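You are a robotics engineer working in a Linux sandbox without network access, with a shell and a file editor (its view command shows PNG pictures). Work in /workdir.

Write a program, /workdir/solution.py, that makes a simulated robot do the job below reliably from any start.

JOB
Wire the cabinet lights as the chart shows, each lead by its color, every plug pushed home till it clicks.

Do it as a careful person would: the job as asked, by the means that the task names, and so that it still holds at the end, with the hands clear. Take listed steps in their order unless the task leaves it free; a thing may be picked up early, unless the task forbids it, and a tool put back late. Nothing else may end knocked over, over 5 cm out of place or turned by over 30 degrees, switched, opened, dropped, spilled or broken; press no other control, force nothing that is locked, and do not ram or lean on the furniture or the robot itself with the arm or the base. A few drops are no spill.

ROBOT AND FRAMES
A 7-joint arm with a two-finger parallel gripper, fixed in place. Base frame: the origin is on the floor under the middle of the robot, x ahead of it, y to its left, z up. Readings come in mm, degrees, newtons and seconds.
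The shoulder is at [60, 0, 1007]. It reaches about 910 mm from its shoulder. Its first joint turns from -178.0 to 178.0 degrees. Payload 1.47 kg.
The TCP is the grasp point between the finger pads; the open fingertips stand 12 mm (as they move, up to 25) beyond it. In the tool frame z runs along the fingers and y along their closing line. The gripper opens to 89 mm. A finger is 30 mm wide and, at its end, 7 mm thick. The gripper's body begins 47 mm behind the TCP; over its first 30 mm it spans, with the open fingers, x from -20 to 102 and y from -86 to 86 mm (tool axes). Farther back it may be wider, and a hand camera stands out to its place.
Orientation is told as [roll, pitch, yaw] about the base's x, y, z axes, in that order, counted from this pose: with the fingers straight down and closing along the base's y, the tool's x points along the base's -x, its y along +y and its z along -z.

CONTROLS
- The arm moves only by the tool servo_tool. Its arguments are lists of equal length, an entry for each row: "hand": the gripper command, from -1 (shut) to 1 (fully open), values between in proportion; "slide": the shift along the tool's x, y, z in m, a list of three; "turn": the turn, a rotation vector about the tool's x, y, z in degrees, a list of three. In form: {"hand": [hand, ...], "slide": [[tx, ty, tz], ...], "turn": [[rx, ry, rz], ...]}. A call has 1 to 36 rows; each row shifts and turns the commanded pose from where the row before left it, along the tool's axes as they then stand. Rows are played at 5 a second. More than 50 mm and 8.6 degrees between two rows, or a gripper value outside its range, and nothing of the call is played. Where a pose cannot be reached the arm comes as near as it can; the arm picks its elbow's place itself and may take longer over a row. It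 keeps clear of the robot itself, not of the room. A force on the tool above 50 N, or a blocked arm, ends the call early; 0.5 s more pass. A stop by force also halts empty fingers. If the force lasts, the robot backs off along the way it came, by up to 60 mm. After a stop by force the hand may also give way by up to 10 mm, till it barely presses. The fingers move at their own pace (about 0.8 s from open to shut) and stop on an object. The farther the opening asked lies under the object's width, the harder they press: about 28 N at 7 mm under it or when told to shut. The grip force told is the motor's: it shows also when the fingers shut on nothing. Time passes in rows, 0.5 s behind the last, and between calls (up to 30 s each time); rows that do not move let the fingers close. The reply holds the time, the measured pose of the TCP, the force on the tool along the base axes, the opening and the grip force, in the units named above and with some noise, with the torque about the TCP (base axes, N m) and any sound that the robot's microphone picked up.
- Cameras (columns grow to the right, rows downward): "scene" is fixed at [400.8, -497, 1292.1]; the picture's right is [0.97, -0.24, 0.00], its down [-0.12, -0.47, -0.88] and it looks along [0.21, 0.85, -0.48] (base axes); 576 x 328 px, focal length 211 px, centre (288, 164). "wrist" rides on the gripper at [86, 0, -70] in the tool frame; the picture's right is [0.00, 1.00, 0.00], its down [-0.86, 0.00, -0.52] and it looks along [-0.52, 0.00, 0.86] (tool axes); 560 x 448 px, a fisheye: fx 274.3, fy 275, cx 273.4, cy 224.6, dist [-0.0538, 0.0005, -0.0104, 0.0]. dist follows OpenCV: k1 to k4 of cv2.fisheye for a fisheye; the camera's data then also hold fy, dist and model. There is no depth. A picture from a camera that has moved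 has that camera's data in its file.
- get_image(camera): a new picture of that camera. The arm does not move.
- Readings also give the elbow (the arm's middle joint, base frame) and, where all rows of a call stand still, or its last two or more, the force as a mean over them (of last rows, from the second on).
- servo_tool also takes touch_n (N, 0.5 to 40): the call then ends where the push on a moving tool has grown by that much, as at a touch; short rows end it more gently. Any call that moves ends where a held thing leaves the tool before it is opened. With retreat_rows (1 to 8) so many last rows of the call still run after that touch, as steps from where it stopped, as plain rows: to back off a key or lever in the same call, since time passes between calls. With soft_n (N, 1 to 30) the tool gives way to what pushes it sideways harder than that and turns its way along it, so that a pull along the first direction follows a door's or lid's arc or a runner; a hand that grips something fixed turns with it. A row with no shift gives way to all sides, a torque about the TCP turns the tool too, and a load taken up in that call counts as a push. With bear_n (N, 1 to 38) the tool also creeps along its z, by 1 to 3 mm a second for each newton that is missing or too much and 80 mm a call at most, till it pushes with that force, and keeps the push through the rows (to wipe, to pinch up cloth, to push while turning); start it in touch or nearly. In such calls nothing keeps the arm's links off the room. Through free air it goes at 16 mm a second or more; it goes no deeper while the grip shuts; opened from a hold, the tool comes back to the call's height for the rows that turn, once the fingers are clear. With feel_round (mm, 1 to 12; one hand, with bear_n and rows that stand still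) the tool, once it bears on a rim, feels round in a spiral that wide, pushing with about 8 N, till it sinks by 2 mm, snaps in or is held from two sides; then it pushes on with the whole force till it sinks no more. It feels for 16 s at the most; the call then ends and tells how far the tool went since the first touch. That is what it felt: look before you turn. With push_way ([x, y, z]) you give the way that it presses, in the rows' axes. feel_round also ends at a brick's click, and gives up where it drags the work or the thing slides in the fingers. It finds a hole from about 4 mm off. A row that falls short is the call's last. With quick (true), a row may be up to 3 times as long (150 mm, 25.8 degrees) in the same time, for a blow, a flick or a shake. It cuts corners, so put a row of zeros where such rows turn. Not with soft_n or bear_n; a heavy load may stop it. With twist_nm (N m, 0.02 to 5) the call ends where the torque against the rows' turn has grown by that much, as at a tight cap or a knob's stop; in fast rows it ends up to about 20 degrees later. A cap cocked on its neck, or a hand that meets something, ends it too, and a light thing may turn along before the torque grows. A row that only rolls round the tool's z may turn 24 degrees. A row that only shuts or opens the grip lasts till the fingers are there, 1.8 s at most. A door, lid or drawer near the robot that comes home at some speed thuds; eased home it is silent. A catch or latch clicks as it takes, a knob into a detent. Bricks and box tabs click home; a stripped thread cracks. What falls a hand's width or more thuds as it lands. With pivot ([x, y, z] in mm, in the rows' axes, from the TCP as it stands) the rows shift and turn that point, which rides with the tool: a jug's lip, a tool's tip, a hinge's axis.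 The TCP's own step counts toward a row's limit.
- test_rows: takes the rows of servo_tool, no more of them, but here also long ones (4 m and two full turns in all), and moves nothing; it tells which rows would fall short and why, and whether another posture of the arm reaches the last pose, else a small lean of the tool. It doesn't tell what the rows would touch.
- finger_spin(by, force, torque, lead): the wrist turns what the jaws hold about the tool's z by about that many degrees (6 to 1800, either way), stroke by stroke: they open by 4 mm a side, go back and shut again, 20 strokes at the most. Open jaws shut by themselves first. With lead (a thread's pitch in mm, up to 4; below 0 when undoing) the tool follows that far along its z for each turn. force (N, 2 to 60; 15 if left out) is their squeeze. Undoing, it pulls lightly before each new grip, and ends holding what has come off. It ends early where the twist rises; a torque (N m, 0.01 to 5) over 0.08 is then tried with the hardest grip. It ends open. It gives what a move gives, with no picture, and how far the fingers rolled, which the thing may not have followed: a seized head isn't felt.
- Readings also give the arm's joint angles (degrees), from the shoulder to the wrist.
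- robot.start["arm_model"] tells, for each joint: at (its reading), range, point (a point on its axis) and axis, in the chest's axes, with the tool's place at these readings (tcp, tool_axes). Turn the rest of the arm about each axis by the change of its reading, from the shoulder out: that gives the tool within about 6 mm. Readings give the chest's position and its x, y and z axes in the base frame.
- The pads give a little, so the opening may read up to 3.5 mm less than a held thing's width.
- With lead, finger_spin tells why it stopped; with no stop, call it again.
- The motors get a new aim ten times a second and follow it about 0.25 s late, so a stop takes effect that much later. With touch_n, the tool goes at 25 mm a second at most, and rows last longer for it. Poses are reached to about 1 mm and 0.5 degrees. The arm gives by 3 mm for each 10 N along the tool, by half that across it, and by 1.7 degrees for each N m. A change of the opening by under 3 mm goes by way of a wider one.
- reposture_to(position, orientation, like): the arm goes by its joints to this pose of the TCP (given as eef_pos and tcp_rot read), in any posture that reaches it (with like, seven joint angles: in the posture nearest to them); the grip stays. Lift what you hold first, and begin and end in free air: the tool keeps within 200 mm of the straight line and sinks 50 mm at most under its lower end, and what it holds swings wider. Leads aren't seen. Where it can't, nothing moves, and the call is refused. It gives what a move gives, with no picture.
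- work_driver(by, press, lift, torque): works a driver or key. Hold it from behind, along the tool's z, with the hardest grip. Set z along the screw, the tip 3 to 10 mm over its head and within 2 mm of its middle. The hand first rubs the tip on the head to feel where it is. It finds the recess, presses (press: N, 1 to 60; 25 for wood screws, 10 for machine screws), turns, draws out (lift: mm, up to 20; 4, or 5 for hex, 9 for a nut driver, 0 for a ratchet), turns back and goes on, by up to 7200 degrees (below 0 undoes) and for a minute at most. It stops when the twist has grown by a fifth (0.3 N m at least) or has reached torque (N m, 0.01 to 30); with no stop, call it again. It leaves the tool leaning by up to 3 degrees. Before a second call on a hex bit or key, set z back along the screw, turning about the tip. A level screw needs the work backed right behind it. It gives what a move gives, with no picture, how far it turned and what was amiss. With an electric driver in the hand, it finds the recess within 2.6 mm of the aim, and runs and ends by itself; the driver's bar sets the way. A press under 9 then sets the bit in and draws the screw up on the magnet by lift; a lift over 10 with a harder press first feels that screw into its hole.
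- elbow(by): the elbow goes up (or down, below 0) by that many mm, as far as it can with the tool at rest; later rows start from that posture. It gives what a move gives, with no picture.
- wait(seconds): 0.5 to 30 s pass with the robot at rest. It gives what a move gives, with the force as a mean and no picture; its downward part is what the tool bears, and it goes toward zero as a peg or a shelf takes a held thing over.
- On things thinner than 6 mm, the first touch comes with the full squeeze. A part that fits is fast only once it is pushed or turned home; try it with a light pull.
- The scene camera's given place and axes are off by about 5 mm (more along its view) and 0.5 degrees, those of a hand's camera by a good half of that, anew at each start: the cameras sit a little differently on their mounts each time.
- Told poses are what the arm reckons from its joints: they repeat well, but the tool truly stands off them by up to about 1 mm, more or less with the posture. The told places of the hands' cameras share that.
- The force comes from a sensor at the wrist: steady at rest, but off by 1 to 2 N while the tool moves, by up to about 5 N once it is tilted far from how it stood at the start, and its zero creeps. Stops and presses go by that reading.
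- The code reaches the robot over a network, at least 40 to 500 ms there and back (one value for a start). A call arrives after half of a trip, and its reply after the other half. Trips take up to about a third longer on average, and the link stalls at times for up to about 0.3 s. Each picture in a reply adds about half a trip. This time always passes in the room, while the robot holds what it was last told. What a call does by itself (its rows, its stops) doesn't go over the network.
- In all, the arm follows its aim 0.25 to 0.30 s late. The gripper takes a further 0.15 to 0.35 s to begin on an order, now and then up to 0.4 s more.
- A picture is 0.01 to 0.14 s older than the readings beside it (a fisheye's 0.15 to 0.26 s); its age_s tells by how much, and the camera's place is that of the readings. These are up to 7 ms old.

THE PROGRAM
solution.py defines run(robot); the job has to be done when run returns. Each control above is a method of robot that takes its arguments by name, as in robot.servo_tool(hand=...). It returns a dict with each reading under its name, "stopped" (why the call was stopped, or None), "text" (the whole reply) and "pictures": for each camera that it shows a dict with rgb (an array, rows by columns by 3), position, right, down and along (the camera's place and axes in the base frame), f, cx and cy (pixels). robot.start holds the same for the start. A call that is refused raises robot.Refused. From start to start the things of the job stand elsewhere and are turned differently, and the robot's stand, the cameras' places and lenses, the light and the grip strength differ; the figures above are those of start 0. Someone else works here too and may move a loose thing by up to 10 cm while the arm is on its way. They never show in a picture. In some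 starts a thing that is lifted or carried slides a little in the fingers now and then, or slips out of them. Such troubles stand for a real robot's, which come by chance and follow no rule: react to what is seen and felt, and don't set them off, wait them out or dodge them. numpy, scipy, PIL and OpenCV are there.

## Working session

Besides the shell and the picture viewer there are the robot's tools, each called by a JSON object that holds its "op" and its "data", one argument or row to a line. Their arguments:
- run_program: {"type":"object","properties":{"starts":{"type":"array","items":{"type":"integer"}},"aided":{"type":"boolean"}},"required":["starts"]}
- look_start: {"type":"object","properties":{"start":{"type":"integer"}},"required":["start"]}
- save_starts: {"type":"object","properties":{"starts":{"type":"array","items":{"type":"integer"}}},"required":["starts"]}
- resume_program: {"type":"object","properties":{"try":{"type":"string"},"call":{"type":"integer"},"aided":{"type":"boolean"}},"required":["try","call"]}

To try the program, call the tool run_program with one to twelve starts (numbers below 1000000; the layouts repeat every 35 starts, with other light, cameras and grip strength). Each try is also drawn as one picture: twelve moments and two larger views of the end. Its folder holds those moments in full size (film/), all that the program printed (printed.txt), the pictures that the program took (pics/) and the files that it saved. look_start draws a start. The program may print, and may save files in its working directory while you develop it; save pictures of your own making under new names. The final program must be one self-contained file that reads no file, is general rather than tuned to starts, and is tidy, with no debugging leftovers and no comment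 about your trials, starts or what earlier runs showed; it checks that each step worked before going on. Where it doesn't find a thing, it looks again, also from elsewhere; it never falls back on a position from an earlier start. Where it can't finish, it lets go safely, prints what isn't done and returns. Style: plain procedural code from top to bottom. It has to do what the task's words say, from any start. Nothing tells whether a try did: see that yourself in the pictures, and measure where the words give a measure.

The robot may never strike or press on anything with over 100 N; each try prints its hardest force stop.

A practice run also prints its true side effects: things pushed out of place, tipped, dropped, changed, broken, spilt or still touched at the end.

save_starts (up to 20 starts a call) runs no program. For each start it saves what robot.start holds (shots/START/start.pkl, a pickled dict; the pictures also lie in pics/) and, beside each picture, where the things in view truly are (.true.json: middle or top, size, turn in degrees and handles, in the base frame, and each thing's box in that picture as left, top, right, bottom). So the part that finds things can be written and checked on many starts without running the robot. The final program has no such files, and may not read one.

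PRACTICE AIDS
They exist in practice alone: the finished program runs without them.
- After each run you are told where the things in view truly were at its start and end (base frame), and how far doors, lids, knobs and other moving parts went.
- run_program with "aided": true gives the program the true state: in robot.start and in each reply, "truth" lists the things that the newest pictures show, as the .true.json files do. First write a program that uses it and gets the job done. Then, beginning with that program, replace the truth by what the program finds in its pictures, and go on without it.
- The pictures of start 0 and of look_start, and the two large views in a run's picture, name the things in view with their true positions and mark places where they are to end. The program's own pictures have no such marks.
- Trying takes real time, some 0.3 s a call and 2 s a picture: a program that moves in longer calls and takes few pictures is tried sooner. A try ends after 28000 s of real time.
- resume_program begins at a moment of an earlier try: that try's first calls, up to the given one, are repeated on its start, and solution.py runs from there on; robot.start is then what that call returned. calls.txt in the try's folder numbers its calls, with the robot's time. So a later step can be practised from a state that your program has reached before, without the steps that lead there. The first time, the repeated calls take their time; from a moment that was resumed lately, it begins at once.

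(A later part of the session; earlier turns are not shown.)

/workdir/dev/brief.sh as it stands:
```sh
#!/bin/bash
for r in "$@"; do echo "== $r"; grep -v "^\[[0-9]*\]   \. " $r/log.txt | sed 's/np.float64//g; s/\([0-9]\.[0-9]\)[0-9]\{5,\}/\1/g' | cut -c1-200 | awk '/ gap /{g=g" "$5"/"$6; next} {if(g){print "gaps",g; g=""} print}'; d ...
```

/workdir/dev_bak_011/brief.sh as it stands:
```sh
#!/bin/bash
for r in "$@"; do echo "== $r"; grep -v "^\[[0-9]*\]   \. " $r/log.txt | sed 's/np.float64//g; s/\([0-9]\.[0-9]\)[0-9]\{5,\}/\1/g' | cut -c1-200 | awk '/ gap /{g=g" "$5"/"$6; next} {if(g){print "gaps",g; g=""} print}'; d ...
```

{"op": "run_program", "data": {
  "starts": [37,38,40,41,42,43,44,45,46,50,51,52]
}}

```text
start 37: the program ran to its end; ended at 482 s after 243 calls; force stops 0; side effects: none; picture: runs/012_start37/film.png
truly, at the start (base frame, mm): red lead middle [258.0, 451.0, 743.0]; red plug middle [263.0, 573.0, 747.0], turned -35.0 degrees; red plug middle [372.0, 498.0, 747.0], turned -35.0 degrees; green lead middle [380.0, 306.0, 744.0]; green plug middle [365.0, 430.0, 747.0], turned -25.0 degrees; green plug middle [485.0, 374.0, 747.0], turned -25.0 degrees; yellow lead middle [446.0, 229.0, 743.0]; yellow plug middle [409.0, 346.0, 747.0], turned -15.0 degrees; yellow plug middle [537.0, 312.0, 747.0], turned -15.0 degrees; blue lead middle [623.0, 65.0, 743.0]; blue plug middle [660.0, 182.0, 747.0], turned -50.0 degrees; blue plug middle [745.0, 81.0, 747.0], turned -50.0 degrees
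truly, at the end (base frame, mm): red lead middle [349.0, 470.0, 756.0]; red plug middle [341.0, 609.0, 776.0], turned -45.0 degrees; red plug middle [489.0, 461.0, 776.0], turned -45.0 degrees; green lead middle [436.0, 393.0, 761.0]; green plug middle [423.0, 530.0, 776.0], turned -45.0 degrees; green plug middle [519.0, 434.0, 776.0], turned -45.0 degrees; yellow lead middle [528.0, 283.0, 757.0]; yellow plug middle [574.0, 376.0, 776.0], turned -45.0 degrees; yellow plug middle [648.0, 302.0, 776.0], turned -45.0 degrees; blue lead middle [603.0, 251.0, 768.0]; blue plug middle [546.0, 404.0, 776.0], turned -45.0 degrees; blue plug middle [758.0, 192.0, 776.0], turned -45.0 degrees; wiring chart middle [663.0, 657.0, 873.0], turned -51.0 degrees
All eight plugs are home.

start 38: the program ran to its end; ended at 405 s after 232 calls; force stops 0; side effects: none; picture: runs/012_start38/film.png
truly, at the start (base frame, mm): red lead middle [130.0, 385.0, 743.0]; red plug middle [216.0, 473.0, 747.0], turned -77.0 degrees; red plug middle [246.0, 344.0, 747.0], turned -77.0 degrees; green lead middle [289.0, 223.0, 743.0]; green plug middle [353.0, 330.0, 747.0], turned -63.0 degrees; green plug middle [413.0, 213.0, 747.0], turned -68.0 degrees; yellow lead middle [378.0, 163.0, 744.0]; yellow plug middle [393.0, 285.0, 747.0], turned -40.0 degrees; yellow plug middle [494.0, 200.0, 747.0], turned -40.0 degrees; blue lead middle [393.0, 9.0, 735.0]; blue plug middle [475.0, 97.0, 747.0], turned -67.0 degrees; blue plug middle [505.0, -4.0, 747.0], turned -71.0 degrees; wiring chart middle [718.0, 479.0, 873.0], turned -53.0 degrees
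truly, at the end (base frame, mm): red lead middle [313.0, 363.0, 759.0]; red plug middle [305.0, 503.0, 776.0], turned -45.0 degrees; red plug middle [454.0, 355.0, 776.0], turned -45.0 degrees; green lead middle [362.0, 304.0, 757.0]; green plug middle [388.0, 424.0, 776.0], turned -45.0 degrees; green plug middle [484.0, 328.0, 776.0], turned -45.0 degrees; yellow lead middle [504.0, 160.0, 757.0]; yellow plug middle [539.0, 270.0, 776.0], turned -45.0 degrees; yellow plug middle [613.0, 196.0, 776.0], turned -45.0 degrees; blue lead middle [568.0, 147.0, 769.0]; blue plug middle [510.0, 298.0, 776.0], turned -45.0 degrees; blue plug middle [722.0, 86.0, 776.0], turned -45.0 degrees; wiring chart middle [718.0, 479.0, 873.0], turned -53.0 degrees
All eight plugs are home.

start 40: the program ran to its end; ended at 411 s after 209 calls; force stops 0; side effects: none; picture: runs/012_start40/film.png
truly, at the start (base frame, mm): red lead middle [268.0, 273.0, 744.0]; red plug middle [288.0, 394.0, 747.0], turned -44.0 degrees; red plug middle [386.0, 306.0, 747.0], turned -40.0 degrees; green lead middle [333.0, 283.0, 743.0]; green plug middle [368.0, 402.0, 747.0], turned -48.0 degrees; green plug middle [456.0, 304.0, 747.0], turned -48.0 degrees; yellow lead middle [436.0, 119.0, 743.0]; yellow plug middle [474.0, 235.0, 747.0], turned -51.0 degrees; yellow plug middle [558.0, 133.0, 747.0], turned -51.0 degrees; blue lead middle [610.0, -63.0, 743.0]; blue plug middle [618.0, 59.0, 747.0], turned -36.0 degrees; blue plug middle [725.0, -19.0, 747.0], turned -36.0 degrees
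truly, at the end (base frame, mm): red lead middle [313.0, 363.0, 759.0]; red plug middle [305.0, 503.0, 776.0], turned -45.0 degrees; red plug middle [454.0, 355.0, 776.0], turned -45.0 degrees; green lead middle [362.0, 304.0, 757.0]; green plug middle [388.0, 424.0, 776.0], turned -45.0 degrees; green plug middle [484.0, 328.0, 776.0], turned -45.0 degrees; yellow lead middle [502.0, 162.0, 756.0]; yellow plug middle [539.0, 270.0, 776.0], turned -45.0 degrees; yellow plug middle [613.0, 196.0, 776.0], turned -45.0 degrees; blue lead middle [568.0, 144.0, 767.0]; blue plug middle [510.0, 298.0, 776.0], turned -45.0 degrees; blue plug middle [722.0, 86.0, 776.0], turned -45.0 degrees; wiring chart middle [682.0, 456.0, 873.0], turned -48.0 degrees
All eight plugs are home.

start 41: the program ran to its end; ended at 343 s after 211 calls; force stops 0; side effects: none; picture: runs/012_start41/film.png
truly, at the start (base frame, mm): red lead middle [244.0, 506.0, 743.0]; red plug middle [240.0, 628.0, 747.0], turned -30.0 degrees; red plug middle [354.0, 562.0, 747.0], turned -30.0 degrees; green lead middle [417.0, 265.0, 744.0]; green plug middle [444.0, 386.0, 747.0], turned -44.0 degrees; green plug middle [539.0, 294.0, 747.0], turned -44.0 degrees; yellow lead middle [485.0, 229.0, 743.0]; yellow plug middle [503.0, 351.0, 747.0], turned -41.0 degrees; yellow plug middle [602.0, 265.0, 747.0], turned -41.0 degrees; blue lead middle [609.0, 69.0, 743.0]; blue plug middle [658.0, 182.0, 747.0], turned -56.0 degrees; blue plug middle [732.0, 72.0, 747.0], turned -56.0 degrees
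truly, at the end (base frame, mm): red lead middle [349.0, 470.0, 756.0]; red plug middle [341.0, 609.0, 776.0], turned -45.0 degrees; red plug middle [489.0, 461.0, 776.0], turned -45.0 degrees; green lead middle [399.0, 408.0, 757.0]; green plug middle [423.0, 530.0, 776.0], turned -45.0 degrees; green plug middle [519.0, 434.0, 776.0], turned -45.0 degrees; yellow lead middle [540.0, 265.0, 756.0]; yellow plug middle [574.0, 376.0, 776.0], turned -45.0 degrees; yellow plug middle [648.0, 302.0, 776.0], turned -45.0 degrees; blue lead middle [603.0, 250.0, 768.0]; blue plug middle [546.0, 404.0, 776.0], turned -45.0 degrees; blue plug middle [758.0, 192.0, 776.0], turned -45.0 degrees; wiring chart middle [698.0, 633.0, 873.0], turned -57.0 degrees
All eight plugs are home.

start 42: the program ran to its end; ended at 372 s after 228 calls; force stops 0; side effects: none; picture: runs/012_start42/film.png
truly, at the start (base frame, mm): red lead middle [38.0, 424.0, 742.0]; red plug middle [92.0, 535.0, 747.0], turned -58.0 degrees; red plug middle [160.0, 422.0, 747.0], turned -58.0 degrees; green lead middle [153.0, 413.0, 743.0]; green plug middle [227.0, 513.0, 747.0], turned -69.0 degrees; green plug middle [275.0, 390.0, 747.0], turned -69.0 degrees; yellow lead middle [363.0, 264.0, 743.0]; yellow plug middle [384.0, 385.0, 747.0], turned -43.0 degrees; yellow plug middle [482.0, 295.0, 747.0], turned -42.0 degrees; blue lead middle [371.0, 189.0, 744.0]; blue plug middle [423.0, 300.0, 747.0], turned -58.0 degrees; blue plug middle [493.0, 188.0, 747.0], turned -57.0 degrees
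truly, at the end (base frame, mm): red lead middle [206.0, 469.0, 760.0]; red plug middle [199.0, 609.0, 776.0], turned -45.0 degrees; red plug middle [348.0, 461.0, 776.0], turned -45.0 degrees; green lead middle [250.0, 415.0, 757.0]; green plug middle [282.0, 530.0, 776.0], turned -45.0 degrees; green plug middle [377.0, 434.0, 776.0], turned -46.0 degrees; yellow lead middle [398.0, 266.0, 757.0]; yellow plug middle [432.0, 376.0, 776.0], turned -45.0 degrees; yellow plug middle [507.0, 302.0, 776.0], turned -45.0 degrees; blue lead middle [462.0, 250.0, 768.0]; blue plug middle [404.0, 404.0, 776.0], turned -45.0 degrees; blue plug middle [616.0, 192.0, 776.0], turned -45.0 degrees; wiring chart middle [548.0, 656.0, 873.0], turned -58.0 degrees
All eight plugs are home.

start 43: the program ran to its end; ended at 408 s after 211 calls; force stops 0; side effects: none; picture: runs/012_start43/film.png
truly, at the start (base frame, mm): red lead middle [163.0, 416.0, 743.0]; red plug middle [202.0, 532.0, 747.0], turned -51.0 degrees; red plug middle [285.0, 429.0, 747.0], turned -51.0 degrees; green lead middle [426.0, 234.0, 743.0]; green plug middle [428.0, 359.0, 747.0], turned -33.0 degrees; green plug middle [539.0, 287.0, 747.0], turned -33.0 degrees; yellow lead middle [417.0, 166.0, 744.0]; yellow plug middle [462.0, 280.0, 747.0], turned -53.0 degrees; yellow plug middle [540.0, 173.0, 747.0], turned -55.0 degrees; blue lead middle [584.0, 40.0, 743.0]; blue plug middle [623.0, 157.0, 747.0], turned -51.0 degrees; blue plug middle [706.0, 55.0, 747.0], turned -51.0 degrees; leg socket middle [739.0, -131.0, 758.0], turned -45.0 degrees; leg tube middle [810.0, -60.0, 791.0], turned -45.0 degrees
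truly, at the end (base frame, mm): red lead middle [314.0, 434.0, 756.0]; red plug middle [305.0, 574.0, 776.0], turned -45.0 degrees; red plug middle [454.0, 426.0, 776.0], turned -45.0 degrees; green lead middle [405.0, 360.0, 760.0]; green plug middle [388.0, 494.0, 776.0], turned -45.0 degrees; green plug middle [484.0, 399.0, 776.0], turned -45.0 degrees; yellow lead middle [494.0, 246.0, 756.0]; yellow plug middle [539.0, 341.0, 776.0], turned -45.0 degrees; yellow plug middle [613.0, 267.0, 776.0], turned -45.0 degrees; blue lead middle [564.0, 228.0, 770.0]; blue plug middle [510.0, 369.0, 776.0], turned -45.0 degrees; blue plug middle [722.0, 157.0, 776.0], turned -48.0 degrees; wiring chart middle [634.0, 632.0, 873.0], turned -34.0 degrees
All eight plugs are home.

start 44: the program ran to its end; ended at 341 s after 209 calls; force stops 0; side effects: none; picture: runs/012_start44/film.png
truly, at the start (base frame, mm): red lead middle [146.0, 411.0, 743.0]; red plug middle [165.0, 532.0, 747.0], turned -41.0 degrees; red plug middle [264.0, 445.0, 747.0], turned -41.0 degrees; green lead middle [333.0, 280.0, 743.0]; green plug middle [341.0, 404.0, 747.0], turned -35.0 degrees; green plug middle [448.0, 328.0, 747.0], turned -35.0 degrees; yellow lead middle [356.0, 136.0, 744.0]; yellow plug middle [417.0, 243.0, 747.0], turned -62.0 degrees; yellow plug middle [478.0, 126.0, 747.0], turned -62.0 degrees; blue lead middle [455.0, 101.0, 743.0]; blue plug middle [465.0, 223.0, 747.0], turned -37.0 degrees; blue plug middle [570.0, 142.0, 747.0], turned -37.0 degrees
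truly, at the end (base frame, mm): red lead middle [277.0, 399.0, 760.0]; red plug middle [270.0, 539.0, 776.0], turned -45.0 degrees; red plug middle [418.0, 390.0, 776.0], turned -45.0 degrees; green lead middle [327.0, 338.0, 757.0]; green plug middle [353.0, 459.0, 776.0], turned -45.0 degrees; green plug middle [448.0, 364.0, 776.0], turned -45.0 degrees; yellow lead middle [468.0, 196.0, 757.0]; yellow plug middle [503.0, 305.0, 776.0], turned -45.0 degrees; yellow plug middle [577.0, 231.0, 776.0], turned -45.0 degrees; blue lead middle [533.0, 181.0, 764.0]; blue plug middle [475.0, 334.0, 776.0], turned -45.0 degrees; blue plug middle [687.0, 122.0, 776.0], turned -45.0 degrees; wiring chart middle [595.0, 563.0, 873.0], turned -42.0 degrees
All eight plugs are home.

start 45: the program ran to its end; ended at 380 s after 213 calls; force stops 0; side effects: none; picture: runs/012_start45/film.png
truly, at the start (base frame, mm): red lead middle [162.0, 452.0, 743.0]; red plug middle [188.0, 572.0, 747.0], turned -45.0 degrees; red plug middle [282.0, 479.0, 747.0], turned -45.0 degrees; green lead middle [400.0, 283.0, 744.0]; green plug middle [474.0, 384.0, 747.0], turned -68.0 degrees; green plug middle [523.0, 261.0, 747.0], turned -68.0 degrees; yellow lead middle [408.0, 186.0, 743.0]; yellow plug middle [441.0, 304.0, 747.0], turned -48.0 degrees; yellow plug middle [529.0, 205.0, 747.0], turned -48.0 degrees; blue lead middle [619.0, 59.0, 743.0]; blue plug middle [610.0, 182.0, 747.0], turned -28.0 degrees; blue plug middle [727.0, 119.0, 747.0], turned -28.0 degrees
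truly, at the end (base frame, mm): red lead middle [313.0, 434.0, 756.0]; red plug middle [305.0, 574.0, 776.0], turned -45.0 degrees; red plug middle [454.0, 426.0, 776.0], turned -45.0 degrees; green lead middle [362.0, 374.0, 758.0]; green plug middle [388.0, 494.0, 776.0], turned -45.0 degrees; green plug middle [484.0, 399.0, 776.0], turned -45.0 degrees; yellow lead middle [502.0, 233.0, 756.0]; yellow plug middle [539.0, 341.0, 776.0], turned -45.0 degrees; yellow plug middle [613.0, 266.0, 776.0], turned -45.0 degrees; blue lead middle [568.0, 215.0, 767.0]; blue plug middle [510.0, 369.0, 776.0], turned -45.0 degrees; blue plug middle [722.0, 157.0, 776.0], turned -45.0 degrees; wiring chart middle [742.0, 544.0, 873.0], turned -39.0 degrees
All eight plugs are home.

start 46: the program ran to its end; ended at 400 s after 211 calls; force stops 0; side effects: none; picture: runs/012_start46/film.png
truly, at the start (base frame, mm): red lead middle [178.0, 319.0, 741.0]; red plug middle [213.0, 436.0, 747.0], turned -49.0 degrees; red plug middle [299.0, 336.0, 747.0], turned -49.0 degrees; green lead middle [361.0, 301.0, 743.0]; green plug middle [405.0, 420.0, 747.0], turned -54.0 degrees; green plug middle [482.0, 312.0, 747.0], turned -54.0 degrees; yellow lead middle [448.0, 105.0, 743.0]; yellow plug middle [449.0, 228.0, 747.0], turned -33.0 degrees; yellow plug middle [560.0, 156.0, 747.0], turned -33.0 degrees; blue lead middle [532.0, -23.0, 741.0]; blue plug middle [580.0, 90.0, 747.0], turned -56.0 degrees; blue plug middle [655.0, -19.0, 747.0], turned -56.0 degrees
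truly, at the end (base frame, mm): red lead middle [349.0, 398.0, 759.0]; red plug middle [341.0, 539.0, 776.0], turned -45.0 degrees; red plug middle [489.0, 390.0, 776.0], turned -45.0 degrees; green lead middle [399.0, 338.0, 757.0]; green plug middle [424.0, 459.0, 776.0], turned -45.0 degrees; green plug middle [519.0, 363.0, 776.0], turned -45.0 degrees; yellow lead middle [538.0, 197.0, 756.0]; yellow plug middle [574.0, 305.0, 776.0], turned -45.0 degrees; yellow plug middle [648.0, 231.0, 776.0], turned -45.0 degrees; blue lead middle [604.0, 179.0, 767.0]; blue plug middle [546.0, 333.0, 776.0], turned -45.0 degrees; blue plug middle [758.0, 121.0, 776.0], turned -45.0 degrees; wiring chart middle [641.0, 592.0, 873.0], turned -40.0 degrees
All eight plugs are home.

start 50: the program ran to its end; ended at 452 s after 213 calls; force stops 0; side effects: none; picture: runs/012_start50/film.png
truly, at the start (base frame, mm): red lead middle [381.0, 357.0, 743.0]; red plug middle [393.0, 479.0, 747.0], turned -39.0 degrees; red plug middle [497.0, 397.0, 747.0], turned -37.0 degrees; green lead middle [419.0, 310.0, 744.0]; green plug middle [427.0, 435.0, 747.0], turned -34.0 degrees; green plug middle [534.0, 358.0, 747.0], turned -38.0 degrees; yellow lead middle [468.0, 191.0, 743.0]; yellow plug middle [553.0, 268.0, 747.0], turned -80.0 degrees; yellow plug middle [586.0, 162.0, 747.0], turned -74.0 degrees; blue lead middle [551.0, 81.0, 744.0]; blue plug middle [544.0, 209.0, 747.0], turned -30.0 degrees; blue plug middle [669.0, 126.0, 747.0], turned -35.0 degrees
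truly, at the end (base frame, mm): red lead middle [384.0, 434.0, 756.0]; red plug middle [376.0, 574.0, 776.0], turned -45.0 degrees; red plug middle [524.0, 426.0, 776.0], turned -45.0 degrees; green lead middle [432.0, 374.0, 758.0]; green plug middle [459.0, 494.0, 776.0], turned -45.0 degrees; green plug middle [554.0, 399.0, 776.0], turned -45.0 degrees; yellow lead middle [572.0, 234.0, 756.0]; yellow plug middle [609.0, 341.0, 776.0], turned -45.0 degrees; yellow plug middle [684.0, 267.0, 776.0], turned -45.0 degrees; blue lead middle [639.0, 215.0, 767.0]; blue plug middle [581.0, 369.0, 776.0], turned -45.0 degrees; blue plug middle [793.0, 157.0, 776.0], turned -45.0 degrees; wiring chart middle [800.0, 515.0, 873.0], turned -36.0 degrees
All eight plugs are home.

start 51: the program ran to its end; ended at 465 s after 260 calls; force stops 0; side effects: none; picture: runs/012_start51/film.png
truly, at the start (base frame, mm): red lead middle [196.0, 486.0, 743.0]; red plug middle [281.0, 576.0, 747.0], turned -76.0 degrees; red plug middle [313.0, 448.0, 747.0], turned -76.0 degrees; green lead middle [359.0, 309.0, 743.0]; green plug middle [384.0, 433.0, 747.0], turned -45.0 degrees; green plug middle [478.0, 340.0, 747.0], turned -45.0 degrees; yellow lead middle [389.0, 143.0, 742.0]; yellow plug middle [361.0, 263.0, 747.0], turned -19.0 degrees; yellow plug middle [486.0, 219.0, 747.0], turned -19.0 degrees; blue lead middle [647.0, 2.0, 743.0]; blue plug middle [674.0, 121.0, 747.0], turned -45.0 degrees; blue plug middle [767.0, 28.0, 747.0], turned -45.0 degrees
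truly, at the end (base frame, mm): red lead middle [349.0, 398.0, 759.0]; red plug middle [341.0, 539.0, 776.0], turned -45.0 degrees; red plug middle [489.0, 390.0, 776.0], turned -45.0 degrees; green lead middle [400.0, 336.0, 757.0]; green plug middle [423.0, 459.0, 776.0], turned -45.0 degrees; green plug middle [519.0, 364.0, 776.0], turned -45.0 degrees; yellow lead middle [540.0, 195.0, 757.0]; yellow plug middle [574.0, 305.0, 776.0], turned -45.0 degrees; yellow plug middle [648.0, 231.0, 776.0], turned -45.0 degrees; blue lead middle [603.0, 180.0, 768.0]; blue plug middle [546.0, 334.0, 776.0], turned -45.0 degrees; blue plug middle [758.0, 122.0, 776.0], turned -45.0 degrees; wiring chart middle [775.0, 527.0, 873.0], turned -48.0 degrees
All eight plugs are home.

start 52: the program ran to its end; ended at 366 s after 211 calls; force stops 0; side effects: none; picture: runs/012_start52/film.png
truly, at the start (base frame, mm): red lead middle [205.0, 350.0, 739.0]; red plug middle [198.0, 472.0, 747.0], turned -29.0 degrees; red plug middle [313.0, 407.0, 747.0], turned -29.0 degrees; green lead middle [375.0, 256.0, 743.0]; green plug middle [372.0, 380.0, 747.0], turned -31.0 degrees; green plug middle [486.0, 313.0, 747.0], turned -32.0 degrees; yellow lead middle [432.0, 295.0, 743.0]; yellow plug middle [481.0, 408.0, 747.0], turned -56.0 degrees; yellow plug middle [554.0, 298.0, 747.0], turned -56.0 degrees; blue lead middle [514.0, 87.0, 742.0]; blue plug middle [554.0, 203.0, 747.0], turned -52.0 degrees; blue plug middle [636.0, 100.0, 747.0], turned -51.0 degrees
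truly, at the end (base frame, mm): red lead middle [314.0, 505.0, 756.0]; red plug middle [305.0, 645.0, 776.0], turned -45.0 degrees; red plug middle [454.0, 496.0, 776.0], turned -45.0 degrees; green lead middle [364.0, 443.0, 758.0]; green plug middle [388.0, 565.0, 776.0], turned -45.0 degrees; green plug middle [484.0, 470.0, 776.0], turned -45.0 degrees; yellow lead middle [502.0, 303.0, 756.0]; yellow plug middle [539.0, 411.0, 776.0], turned -45.0 degrees; yellow plug middle [613.0, 337.0, 776.0], turned -45.0 degrees; blue lead middle [568.0, 285.0, 768.0]; blue plug middle [510.0, 440.0, 776.0], turned -45.0 degrees; blue plug middle [722.0, 228.0, 776.0], turned -45.0 degrees; wiring chart middle [743.0, 580.0, 873.0], turned -53.0 degrees
All eight plugs are home.
```

```bash
cd /workdir && for r in runs/012_*; do echo "== $r j3 $(grep -o ' j -\?[0-9]* ' $r/log.txt | awk '{print $2}' | sort -n | sed -n '1p;$p' | xargs)"; dev/brief.sh $r | grep -E "PULL|LAY|FEEL|PICK|PRESS|chart|gaps|False|REFU" | cut -c1-220; grep -h "out of reach" $r/log.txt | cut -c1-250; grep -h "stopped" $r/log.txt | grep -v "snap" | cut -c1-250; done; python3 dev/viz.py e runs/012_*
```

```text
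== runs/012_start37 j3 -48 6
[14] chart [((1, 2, 1, 2, 4, 3, 3, 4), 204)]
[16] chart [((1, 2, 1, 2, 4, 3, 3, 4), 172)]
[173] PULL FREE green 40.0 [ -92.7 -148.9    3. ] [ -63.9 -176.7    3. ] 46.02
[190] PULL FREE green 40.0 [ -64.6 -175.9    3. ] [ -35.5 -203.2    3. ] 46.85
gaps  -1.75/0.84 -1.25/0.86 0.25/0.87 0.0/0.85 0.0/0.83 0.25/0.84 0.0/0.82 -0.75/0.87
[177]   . servo 10 {'touch_n': 3} t=362.0 [ -92.8 -148.8   25.6] [0.1, 0.3, 90.8] F [ 0.1 -0.   0.6] w 17.9 0.1 j -21 130 {'stopped': 'row 10: the force on the tool changed by as much as was asked; the com'}
[194]   . servo 10 {'touch_n': 3} t=394.1 [ -64.5 -175.5   25.6] [0.0, 0.2, 91.9] F [0.3 0.1 0.5] w 17.9 0.1 j -20 127 {'stopped': 'row 8: the force on the tool changed by as much as was asked; the comm'}
== runs/012_start38 j3 -31 103
[14] chart [((1, 2, 1, 2, 4, 3, 3, 4), 175), ((1, 1, 2, 2, 4, 3, 3, 4), 2)]
[16] chart [((1, 2, 1, 2, 4, 3, 3, 4), 152), ((1, 1, 2, 2, 4, 3, 3, 4), 1)]
[179] PULL FREE blue 46.0 [ 130.4 -223.3    3. ] [ 156.  -261.5    3. ] 33.83
gaps  -0.75/0.86 -0.25/0.86 0.5/0.85 -0.25/0.86 -0.5/0.83 0.0/0.82 0.0/0.85 -1.0/0.88
[183]   . servo 9 {'touch_n': 3} t=329.1 [ 130.4 -222.7   25.4] [0.2, -0.1, 78.9] F [-0.1 -0.2  0.5] w 17.9 0.0 j 9 114 {'stopped': 'row 8: the force on the tool changed by as much as was asked; the comm'}
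== runs/012_start40 j3 -61 120
[14] chart [((1, 2, 1, 2, 4, 3, 3, 4), 210), ((1, 1, 2, 2, 4, 3, 3, 4), 2)]
[16] chart [((1, 2, 1, 2, 4, 3, 3, 4), 188), ((1, 1, 2, 2, 4, 3, 3, 4), 2)]
gaps  -1.5/0.87 -1.0/0.88 -0.25/0.88 -0.75/0.87 -0.75/0.84 -0.25/0.86 -0.25/0.86 -1.0/0.89
== runs/012_start41 j3 -73 17
[14] chart [((1, 2, 1, 2, 4, 3, 3, 4), 197), ((4, 1, 2, 1, 2, 4, 3, 3), 4)]
[16] chart [((1, 2, 1, 2, 4, 3, 3, 4), 174), ((1, 1, 2, 2, 4, 3, 3, 4), 2), ((1, 2, 1, 2, 4, 4, 3, 3), 1)]
gaps  -1.25/0.83 -0.5/0.87 0.25/0.87 -0.25/0.88 -0.75/0.85 0.25/0.85 0.25/0.81 0.0/0.83
== runs/012_start42 j3 -48 36
[14] chart [((1, 2, 1, 2, 4, 3, 3, 4), 166), ((4, 1, 2, 1, 2, 4, 3, 3), 19)]
[16] chart [((1, 2, 1, 2, 4, 3, 3, 4), 167), ((1, 2, 1, 2, 4, 4, 3, 3), 1)]
[175] PULL FREE red 40.0 [-154.5 -184.1    3. ] [-183.1 -212.     3. ] -45.69
gaps  -1.25/0.86 0.25/0.87 0.25/0.85 -0.25/0.84 -0.75/0.87 0.0/0.84 0.25/0.85 -0.75/0.88
[179]   . servo 9 {'touch_n': 3} t=300.7 [-153.9 -183.5   25.3] [0.0, -0.2, -0.5] F [0.  0.  0.3] w 18.0 0.1 j -4 -104 {'stopped': 'row 8: the force on the tool changed by as much as was asked; the comm'}
[181]   . servo 11 {'touch_n': 5} t=305.6 [-181.4 -208.9   39.8] [-0.1, 0.2, -1.0] F [-0.1 -0.  -0.1] w 2.9 27.6 j -2 -99 {'stopped': 'row 11: the force on the tool changed by as much as was asked; the com'}
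== runs/012_start43 j3 -58 58
[14] chart [((1, 2, 1, 2, 4, 3, 3, 4), 176), ((4, 1, 2, 1, 2, 4, 3, 3), 4), ((1, 2, 1, 2, 4, 4, 3, 3), 1)]
[16] chart [((1, 2, 1, 2, 4, 3, 3, 4), 179), ((1, 1, 2, 2, 4, 3, 3, 4), 2)]
gaps  -1.0/0.86 -0.75/0.87 -0.25/0.86 -0.75/0.85 -1.25/0.88 -0.25/0.87 -0.25/0.88 -0.75/0.78
== runs/012_start44 j3 -42 57
[14] chart [((1, 2, 1, 2, 4, 3, 3, 4), 187), ((1, 1, 2, 2, 4, 3, 3, 4), 4), ((4, 1, 2, 1, 2, 4, 3, 3), 1)]
[16] chart [((1, 2, 1, 2, 4, 3, 3, 4), 181), ((1, 1, 2, 2, 4, 3, 3, 4), 2)]
gaps  -1.5/0.85 -1.5/0.87 -0.5/0.86 -0.5/0.86 -0.25/0.82 0.75/0.85 0.25/0.84 -0.5/0.89
== runs/012_start45 j3 -37 58
[14] chart [((1, 2, 1, 2, 4, 3, 3, 4), 180), ((1, 1, 2, 2, 4, 3, 3, 4), 4)]
[16] chart [((1, 2, 1, 2, 4, 3, 3, 4), 193), ((1, 1, 2, 2, 4, 3, 3, 4), 3)]
gaps  -1.5/0.85 -1.0/0.85 0.0/0.85 -0.5/0.87 -0.5/0.86 0.0/0.86 0.0/0.87 -0.75/0.88
== runs/012_start46 j3 -125 45
[14] chart [((1, 2, 1, 2, 4, 3, 3, 4), 195), ((1, 1, 2, 2, 4, 3, 3, 4), 2)]
[16] chart [((1, 2, 1, 2, 4, 3, 3, 4), 184), ((1, 1, 2, 2, 4, 3, 3, 4), 2)]
gaps  -1.25/0.85 -1.0/0.86 0.5/0.86 0.0/0.87 0.0/0.82 0.5/0.85 0.5/0.85 0.25/0.88
== runs/012_start50 j3 -76 59
[14] chart [((1, 2, 1, 2, 4, 3, 3, 4), 218), ((1, 1, 2, 2, 4, 3, 3, 4), 2)]
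[16] chart [((1, 2, 1, 2, 4, 3, 3, 4), 118), ((1, 1, 2, 2, 4, 3, 3, 4), 1)]
gaps  -0.75/0.86 -0.5/0.86 -0.25/0.86 -0.75/0.85 -0.5/0.83 0.25/0.84 0.25/0.85 -1.5/0.89
== runs/012_start51 j3 -78 52
[14] chart [((1, 2, 1, 2, 4, 3, 3, 4), 149)]
[16] chart [((1, 2, 1, 2, 4, 3, 3, 4), 152), ((1, 2, 1, 2, 4, 4, 3, 3), 2), ((1, 1, 2, 2, 4, 3, 3, 4), 1)]
[110] PULL FREE yellow 40.0 [ -37.1 -178.5    3. ] [ -11.  -208.9    3. ] 40.6
[127] PULL FREE red 46.0 [-295.  -63.    3.] [-263.6  -96.6    3. ] 43.03
[165] PULL FREE yellow 40.0 [  -2.3 -197.6    3. ] [  32.3 -217.6    3. ] 59.88
gaps  -1.0/0.87 -1.0/0.88 0.0/0.86 -0.25/0.87 -1.25/0.84 0.0/0.86 -0.25/0.84 -1.25/0.89
[114]   . servo 9 {'touch_n': 3} t=206.1 [ -37.5 -177.9   27.9] [-0.1, 0.0, 85.5] F [ 0.4 -0.3  1.3] w 17.9 0.0 j 13 137 {'stopped': 'row 7: the force on the tool changed by as much as was asked; the comm'}
[131]   . servo 10 {'touch_n': 3} t=237.1 [-295.5  -62.7   24.8] [0.0, 0.2, 87.8] F [ 0.6 -0.1  0.2] w 18.2 0.1 j 16 167 {'stopped': 'row 9: the force on the tool changed by as much as was asked; the comm'}
[169]   . servo 10 {'touch_n': 3} t=303.4 [  -2.6 -196.7   25.3] [-0.2, 0.3, 104.7] F [ 0.1 -0.4  0.1] w 17.5 0.0 j -52 87 {'stopped': 'row 10: the force on the tool changed by as much as was asked; the com'}
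== runs/012_start52 j3 -36 38
[14] chart [((1, 2, 1, 2, 4, 3, 3, 4), 143), ((4, 1, 2, 1, 2, 4, 3, 3), 22)]
[16] chart [((1, 2, 1, 2, 4, 3, 3, 4), 155)]
gaps  -1.5/0.84 -0.5/0.85 0.0/0.84 -0.5/0.87 -0.75/0.85 0.0/0.86 -0.5/0.87 -0.5/0.87
```

View /workdir/tmp/show.png

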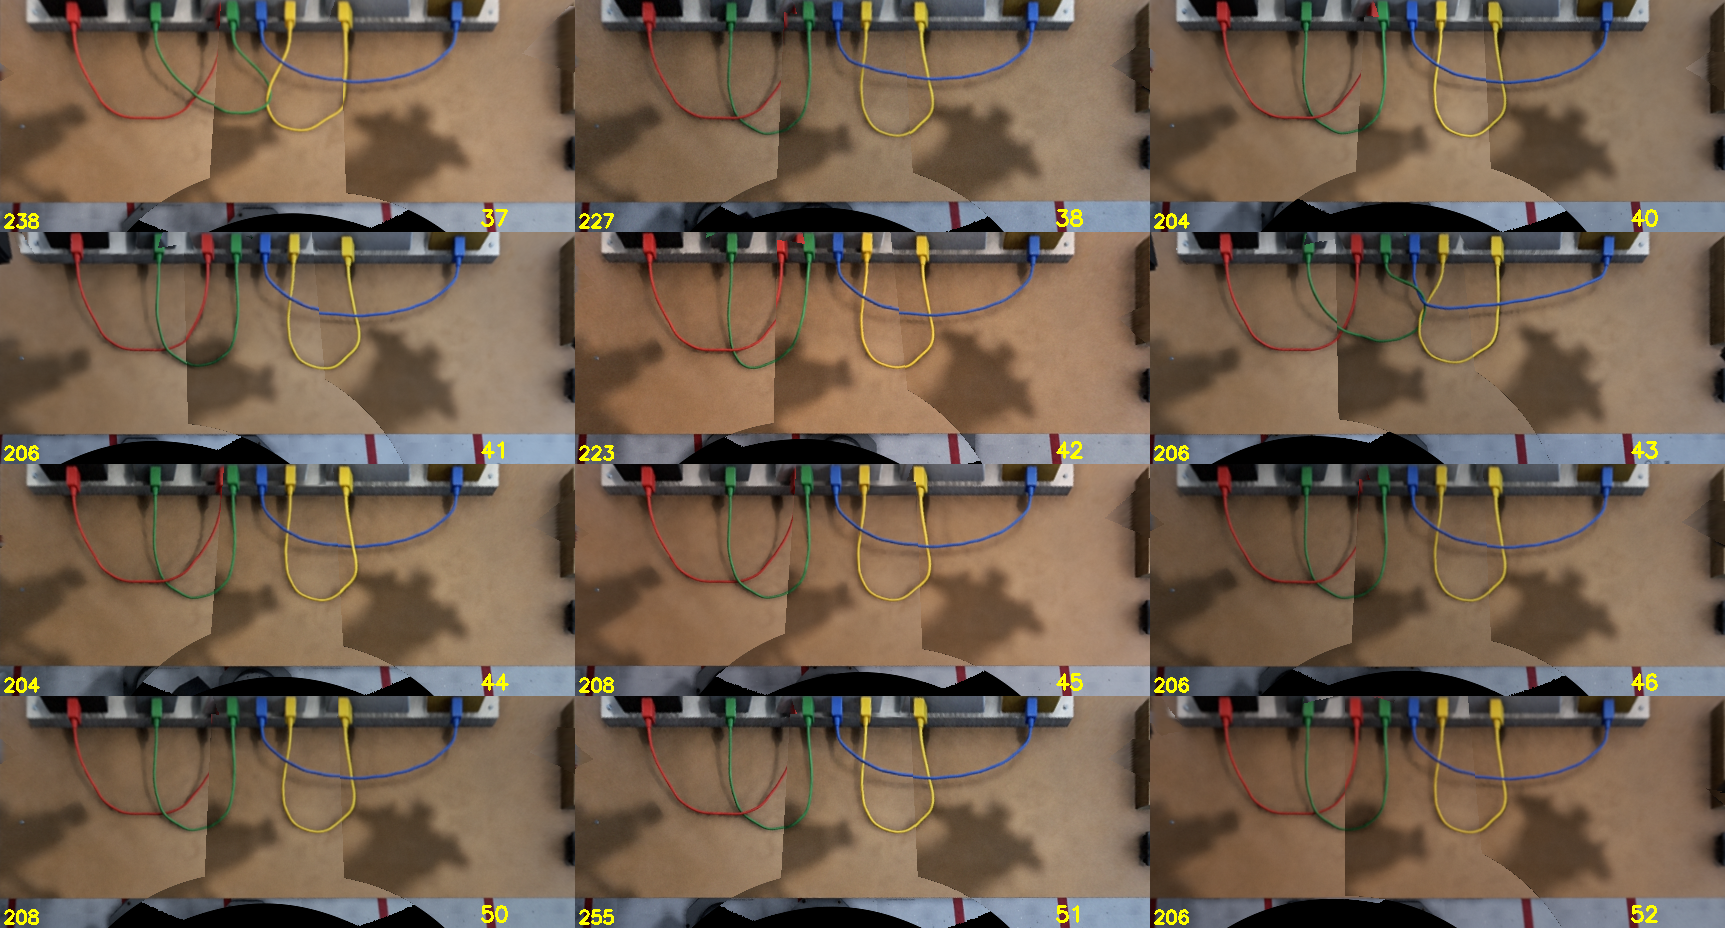

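```bash
cd /workdir && dev/brief.sh runs/012_start43 | grep -E "survey|jobs|job " ; python3 dev/viz.py s runs/012_start43; sed -n '/^\[165\]/,/^\[190\]/p' runs/012_start43/log.txt | cut -c1-200
```

```text
[22] survey b(250,-84,-5,0.83) b(381,-97,-7,0.83) g(99,-53,13,0.84) g(-30,-80,12,0.83) r(-313,-115,-5,0.85) r(-182,-130,-6,0.82) y(51,-109,-9,0.84) y(180,-130,-10,0.80)
[22] jobs driver OUT:0.0 hub POWER:0.7 sensor OUT:0.6 hub SENSOR:1.9 hub BAR:0.2 bar IN:0.2 hub SPOT:7.2 spot IN:4.2
[24] job red driver OUT 1 {1: (22.0), -1: (-36.0)} True
[43] survey b(250,-84,-5,0.83) b(381,-97,-7,0.82) g(99,-53,12,0.85) g(-30,-80,12,0.82) r(-182,-130,-6,0.82) y(52,-110,-10,0.84) y(180,-131,-10,0.81)
[43] jobs hub POWER:0.3 sensor OUT:0.6 hub SENSOR:1.9 hub BAR:0.2 bar IN:0.2 hub SPOT:7.2 spot IN:4.2
[45] job yellow hub BAR 1 {1: (-9.7), -1: (2.7)} True
[64] survey b(249,-84,-5,0.84) b(381,-97,-7,0.82) g(99,-53,12,0.84) g(-30,-80,12,0.82) r(-182,-130,-6,0.83) y(180,-130,-11,0.81)
[64] jobs hub POWER:0.3 sensor OUT:0.6 hub SENSOR:0.9 bar IN:0.5 hub SPOT:6.2 spot IN:4.2
[66] job red hub POWER 1 {1: (2.2), -1: (-23.8)} True
[85] survey b(249,-83,-5,0.84) b(381,-97,-7,0.83) g(99,-53,12,0.85) g(-30,-80,12,0.83) y(180,-130,-10,0.81)
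[85] jobs sensor OUT:0.6 hub SENSOR:0.9 bar IN:0.5 hub SPOT:6.2 spot IN:4.2
[87] job yellow bar IN 1 {1: (-19.5), -1: (15.7)} True
[108] survey b(250,-84,-5,0.84) b(381,-97,-8,0.82) g(-30,-80,12,0.84) g(100,-52,10,0.83)
[108] jobs sensor OUT:0.6 hub SENSOR:0.7 hub SPOT:1.8 spot IN:0.0
[110] job blue spot IN -1 {-1: (32.0), 1: (-34.6)} True
[129] survey b(249,-83,-6,0.84) g(-30,-79,13,0.84) g(100,-52,10,0.83)
[129] jobs sensor OUT:0.6 hub SENSOR:0.7 hub SPOT:0.0
[131] job blue hub SPOT -1 {-1: (5.7), 1: (-23.1)} True
[150] survey g(-30,-79,12,0.84) g(100,-52,9,0.84)
[150] jobs sensor OUT:0.6 hub SENSOR:0.7
[152] job green sensor OUT -1 {-1: (-11.5), 1: (-12.7)} True
[171] survey g(93,-50,-33,0.84)
[171] jobs hub SENSOR:0.2
[173] job green hub SENSOR -1 {-1: (-19.1), 1: (-1.7)} True
[210] survey
[165]   . servo 3  t=327.7 [-156.2  -18.9  105. ] [0.0, -1.8, 44.9] F [-0.4  0.8 -0.3] w 23.9 0.0 j -39 176 
[166]   . servo 7  t=329.9 [-219.3 -140.1  189.6] [0.1, -3.1, 78.7] F [-0.1  0.8 -0.4] w 88.3 0.0 j -38 165 
[168]   . servo 8  t=333.3 [  40.3 -139.2  190.5] [0.1, -2.9, 47.3] F [-0.2  0.8 -0.2] w 88.3 0.0 j -50 169 
[170]   . servo 8  t=336.6 [ 299.4 -139.5  190.4] [-0.1, -3.1, 20.2] F [-0.3  1.   0. ] w 88.3 0.1 j -57 150 
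[171] survey g(93,-50,-33,0.84)
[171] jobs hub SENSOR:0.2
[172]   . servo 8  t=340.1 [ 98.4 -25.6 107.1] [0.1, -3.1, 43.6] F [-0.1  0.8 -0.3] w 22.0 0.1 j -44 148 
[173] job green hub SENSOR -1 {-1: np.float64(-19.18955254360445), 1: np.float64(-1.7820449496128106)} True
[174]   . servo 4  t=342.6 [  66.  -164.4  189.8] [0.1, -3.3, 43.5] F [ 0.1  1.1 -0.3] w 22.0 0.1 j -58 175 
[175]   . repos 0  t=350.1 [  65.1 -164.4  189.8] [0.2, -0.1, 11.2] F [-0.1  0.8 -0.5] w 22.0 0.1 j -18 -159 
[176]   . servo 6  t=352.1 [ 90.1 -55.6  75. ] [0.0, -2.8, 12.4] F [-0.2  0.6 -0.6] w 22.0 0.1 j -17 -167 
[177] plug green [ 93.6 -49.8   6.7] -31.64 -6.14 0.86 lean 3
[178]   . servo 9 {'touch_n': 3} t=355.6 [ 89.7 -56.3  30.4] [0.0, -2.8, 13.5] F [-0.1  0.6 -0.1] w 22.0 0.1 j -14 -169 
[179]   . servo 2  t=357.4 [ 90.1 -56.   30.5] [0.0, -2.9, 13.5] F [-0.2  1.1 -0.3] w 14.0 22.2 j -14 -169 
[180]   . servo 12 {'touch_n': 5} t=360.7 [ 90.1 -54.9  88.5] [0.0, -2.9, 13.5] F [-0.4  0.8 -0.7] w 14.0 22.2 j -15 -167 
[182]   . servo 12 {'touch_n': 5} t=366.5 [-19.4 -50.   88.1] [-0.2, -3.0, 45.1] F [ 0.3  0.8 -0.4] w 14.0 21.8 j 16 -176 
[183]   . servo 7 {'touch_n': 5} t=368.8 [-19.5 -38.1  59.4] [-0.2, -3.0, 45.0] F [-0.   0.7 -0.5] w 14.0 21.8 j 15 -174 
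[185]   . servo 15 {'touch_n': 22} t=373.1 [-21.  -18.1  59.3] [0.1, -2.1, 44.9] F [ -1.2 -17.5   7.4] w 14.0 21.9 j 18 -173 {'heard': 'snap'}
[185] depth [-1.   1.7 -0.2] True
[186]   . servo 2  t=374.4 [-21.  -18.1  59.4] [0.2, -1.9, 44.7] F [ 0.1 -2.8  1.4] w 14.0 22.1 j 18 -173 
[187]   . servo 2  t=376.1 [-20.9 -17.9  59.4] [0.2, -1.9, 44.8] F [-0.3  0.6 -0.4] w 23.9 0.1 j 18 -173 
[188]   . servo 3  t=377.5 [-20.6 -18.3 104.8] [0.3, -1.9, 44.8] F [-0.   0.8 -0.4] w 23.9 0.1 j 20 -174 
[189]   . servo 8  t=380.0 [-279.5   -1.3  135.2] [-0.2, -3.0, 55.1] F [-0.1  0.6 -0.3] w 88.8 0.1 j 26 -157 
[190] gap red -270.0 -1.0 0.86
```

View /workdir/tmp/show.png

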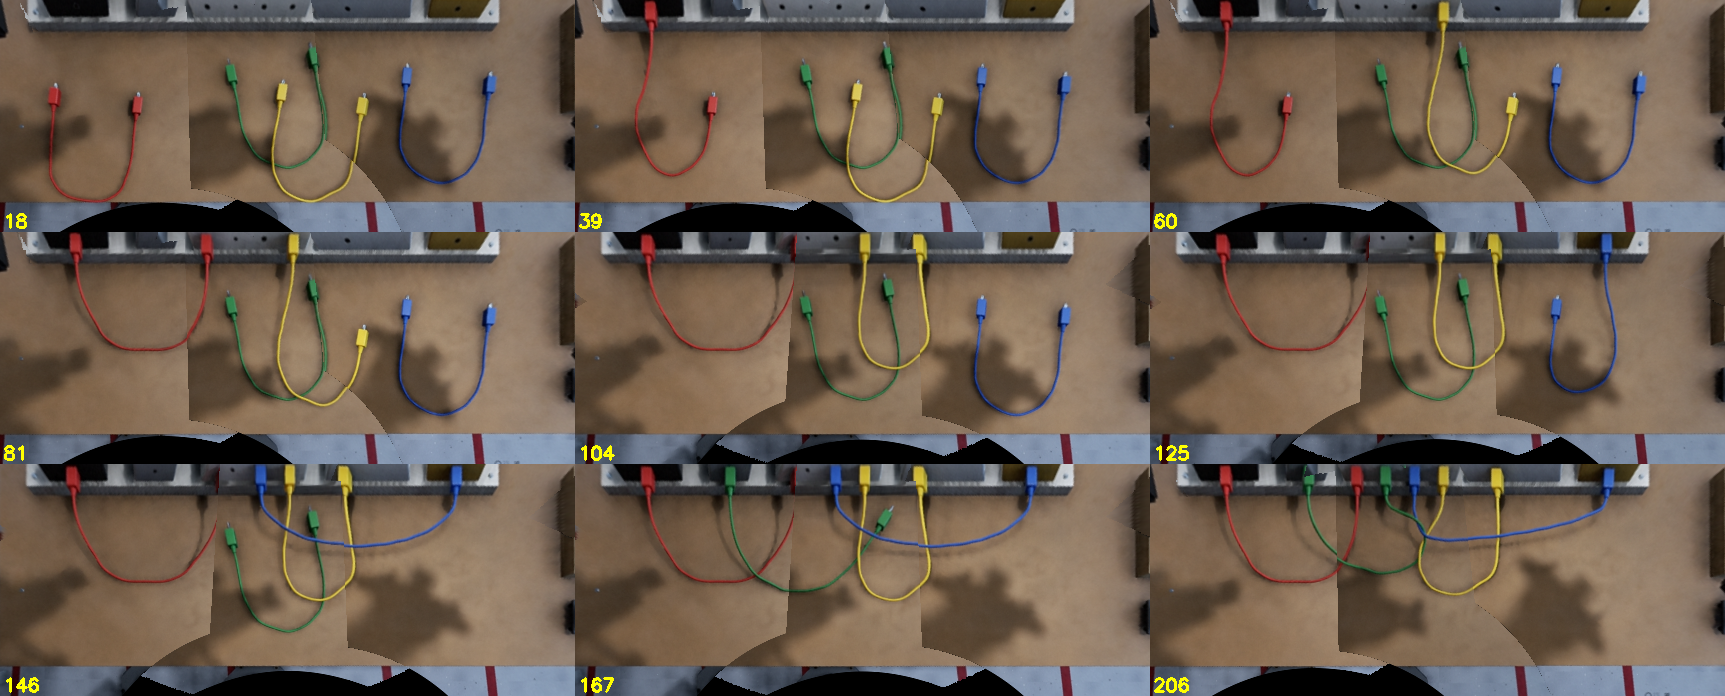

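```bash
cd /workdir && dev/brief.sh runs/012_start51 runs/012_start37 | grep -E "==|survey|jobs|PULL" ; python3 dev/viz.py s runs/012_start51; cp tmp/show.png tmp/show51.png;  python3 dev/viz.py s runs/012_start37
```

```text
== runs/012_start51
[22] survey b(261,-73,-0,0.83) b(393,-72,-2,0.81) g(-32,-58,-0,0.83) g(-163,-59,-0,0.84) r(-225,-97,-31,0.85) r(-338,-29,-30,0.83) y(61,-136,26,0.87) y(-59,-193,25,0.80)
[22] jobs driver OUT:1.5 hub POWER:0.9 sensor OUT:0.0 hub SENSOR:0.7 hub BAR:2.7 bar IN:1.0 hub SPOT:6.3 spot IN:4.2
[43] survey b(260,-73,-0,0.83) b(393,-73,-2,0.81) g(-31,-63,3,0.83) r(-225,-97,-31,0.85) r(-338,-29,-30,0.82) y(61,-136,25,0.87) y(-62,-193,28,0.84)
[43] jobs driver OUT:1.5 hub POWER:0.8 hub SENSOR:1.0 hub BAR:2.7 bar IN:1.1 hub SPOT:6.3 spot IN:4.2
[64] survey b(261,-72,-0,0.83) b(393,-73,-2,0.82) g(-32,-62,3,0.83) r(-326,-29,43,0.80) y(61,-136,25,0.88) y(-62,-193,27,0.82)
[64] jobs driver OUT:2.2 hub SENSOR:1.0 hub BAR:2.7 bar IN:1.0 hub SPOT:6.3 spot IN:4.2
[85] survey b(261,-72,-0,0.83) b(393,-73,-2,0.81) r(-327,-29,42,0.79) y(61,-136,24,0.88) y(-57,-144,23,0.79)
[85] jobs driver OUT:1.8 hub BAR:2.6 bar IN:0.6 hub SPOT:6.3 spot IN:4.2
[108] survey b(261,-72,0,0.83) b(393,-72,-2,0.81) r(-326,-29,43,0.78) y(-57,-144,25,0.82)
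[108] jobs driver OUT:1.9 hub BAR:1.5 hub SPOT:5.9 spot IN:4.0
[110] PULL FREE yellow 40.0 [ -37.1 -178.5    3. ] [ -11.  -208.9    3. ] 40.6
[125] survey b(261,-72,1,0.83) b(393,-72,-2,0.80) r(-325,-30,43,0.73) y(-37,-178,61,0.78)
[125] jobs driver OUT:1.7 hub BAR:2.0 hub SPOT:5.9 spot IN:4.0
[127] PULL FREE red 46.0 [-295.  -63.    3.] [-263.6  -96.6    3. ] 43.03
[142] survey b(261,-73,-1,0.83) b(393,-72,-3,0.81) r(-288,-65,40,0.84) y(-37,-177,60,0.78)
[142] jobs driver OUT:0.7 hub BAR:2.0 hub SPOT:5.9 spot IN:4.0
[163] survey b(261,-72,0,0.83) b(394,-72,-2,0.82) y(-37,-178,61,0.81)
[163] jobs hub BAR:2.0 hub SPOT:5.9 spot IN:4.0
[165] PULL FREE yellow 40.0 [  -2.3 -197.6    3. ] [  32.3 -217.6    3. ] 59.88
[180] survey b(261,-72,1,0.83) b(394,-72,-2,0.80) y(-3,-198,64,0.81)
[180] jobs hub BAR:1.0 hub SPOT:5.9 spot IN:4.0
[201] survey b(261,-72,0,0.82) b(393,-72,-2,0.81)
[201] jobs hub SPOT:1.9 spot IN:0.0
[222] survey b(261,-72,-1,0.82)
[222] jobs hub SPOT:0.0
[259] survey
== runs/012_start37
[22] survey b(258,-89,-5,0.80) b(391,-101,-8,0.76) g(-124,-125,21,0.85) g(-0,-79,19,0.83) r(-168,-70,9,0.84) r(-299,-93,11,0.83) y(81,-84,27,0.80) y(-35,-151,31,0.77)
[22] jobs driver OUT:0.0 hub POWER:1.2 sensor OUT:1.2 hub SENSOR:0.2 hub BAR:1.0 bar IN:0.5 hub SPOT:7.3 spot IN:4.2
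[43] survey b(258,-89,-5,0.80) b(391,-101,-8,0.76) g(-124,-125,21,0.85) g(-0,-79,19,0.83) r(-169,-69,9,0.84) y(-35,-151,30,0.77) y(81,-83,26,0.79)
[43] jobs hub POWER:1.0 sensor OUT:1.2 hub SENSOR:0.2 hub BAR:1.0 bar IN:0.5 hub SPOT:7.3 spot IN:4.2
[66] survey b(258,-90,-4,0.81) b(390,-101,-8,0.76) g(-124,-124,19,0.85) r(-169,-69,10,0.83) y(81,-83,28,0.83) y(-33,-149,25,0.79)
[66] jobs hub POWER:1.0 sensor OUT:2.2 hub BAR:0.8 bar IN:0.2 hub SPOT:6.9 spot IN:4.0
[87] survey b(259,-90,-4,0.81) b(391,-102,-8,0.76) g(-124,-124,19,0.85) r(-169,-70,10,0.83) y(-35,-151,37,0.76)
[87] jobs hub POWER:1.0 sensor OUT:2.2 hub BAR:0.0 hub SPOT:5.9 spot IN:4.0
[108] survey b(259,-89,-4,0.80) b(391,-101,-7,0.77) g(-121,-121,44,0.84) r(-169,-70,10,0.83)
[108] jobs hub POWER:1.0 sensor OUT:1.2 hub SPOT:1.9 spot IN:0.0
[129] survey b(258,-89,-7,0.81) g(-121,-121,44,0.84) r(-169,-70,10,0.83)
[129] jobs hub POWER:1.0 sensor OUT:1.2 hub SPOT:0.0
[150] survey g(-121,-121,44,0.84) r(-169,-69,10,0.83)
[150] jobs hub POWER:1.0 sensor OUT:1.2
[171] survey g(-121,-121,45,0.82)
[171] jobs sensor OUT:1.7
[173] PULL FREE green 40.0 [ -92.7 -148.9    3. ] [ -63.9 -176.7    3. ] 46.02
[188] survey g(-93,-148,46,0.84)
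[188] jobs sensor OUT:2.2
[190] PULL FREE green 40.0 [ -64.6 -175.9    3. ] [ -35.5 -203.2    3. ] 46.85
[205] survey g(-68,-176,50,0.85)
[205] jobs sensor OUT:1.2
[242] survey y(21,-102,170,0.54)
```

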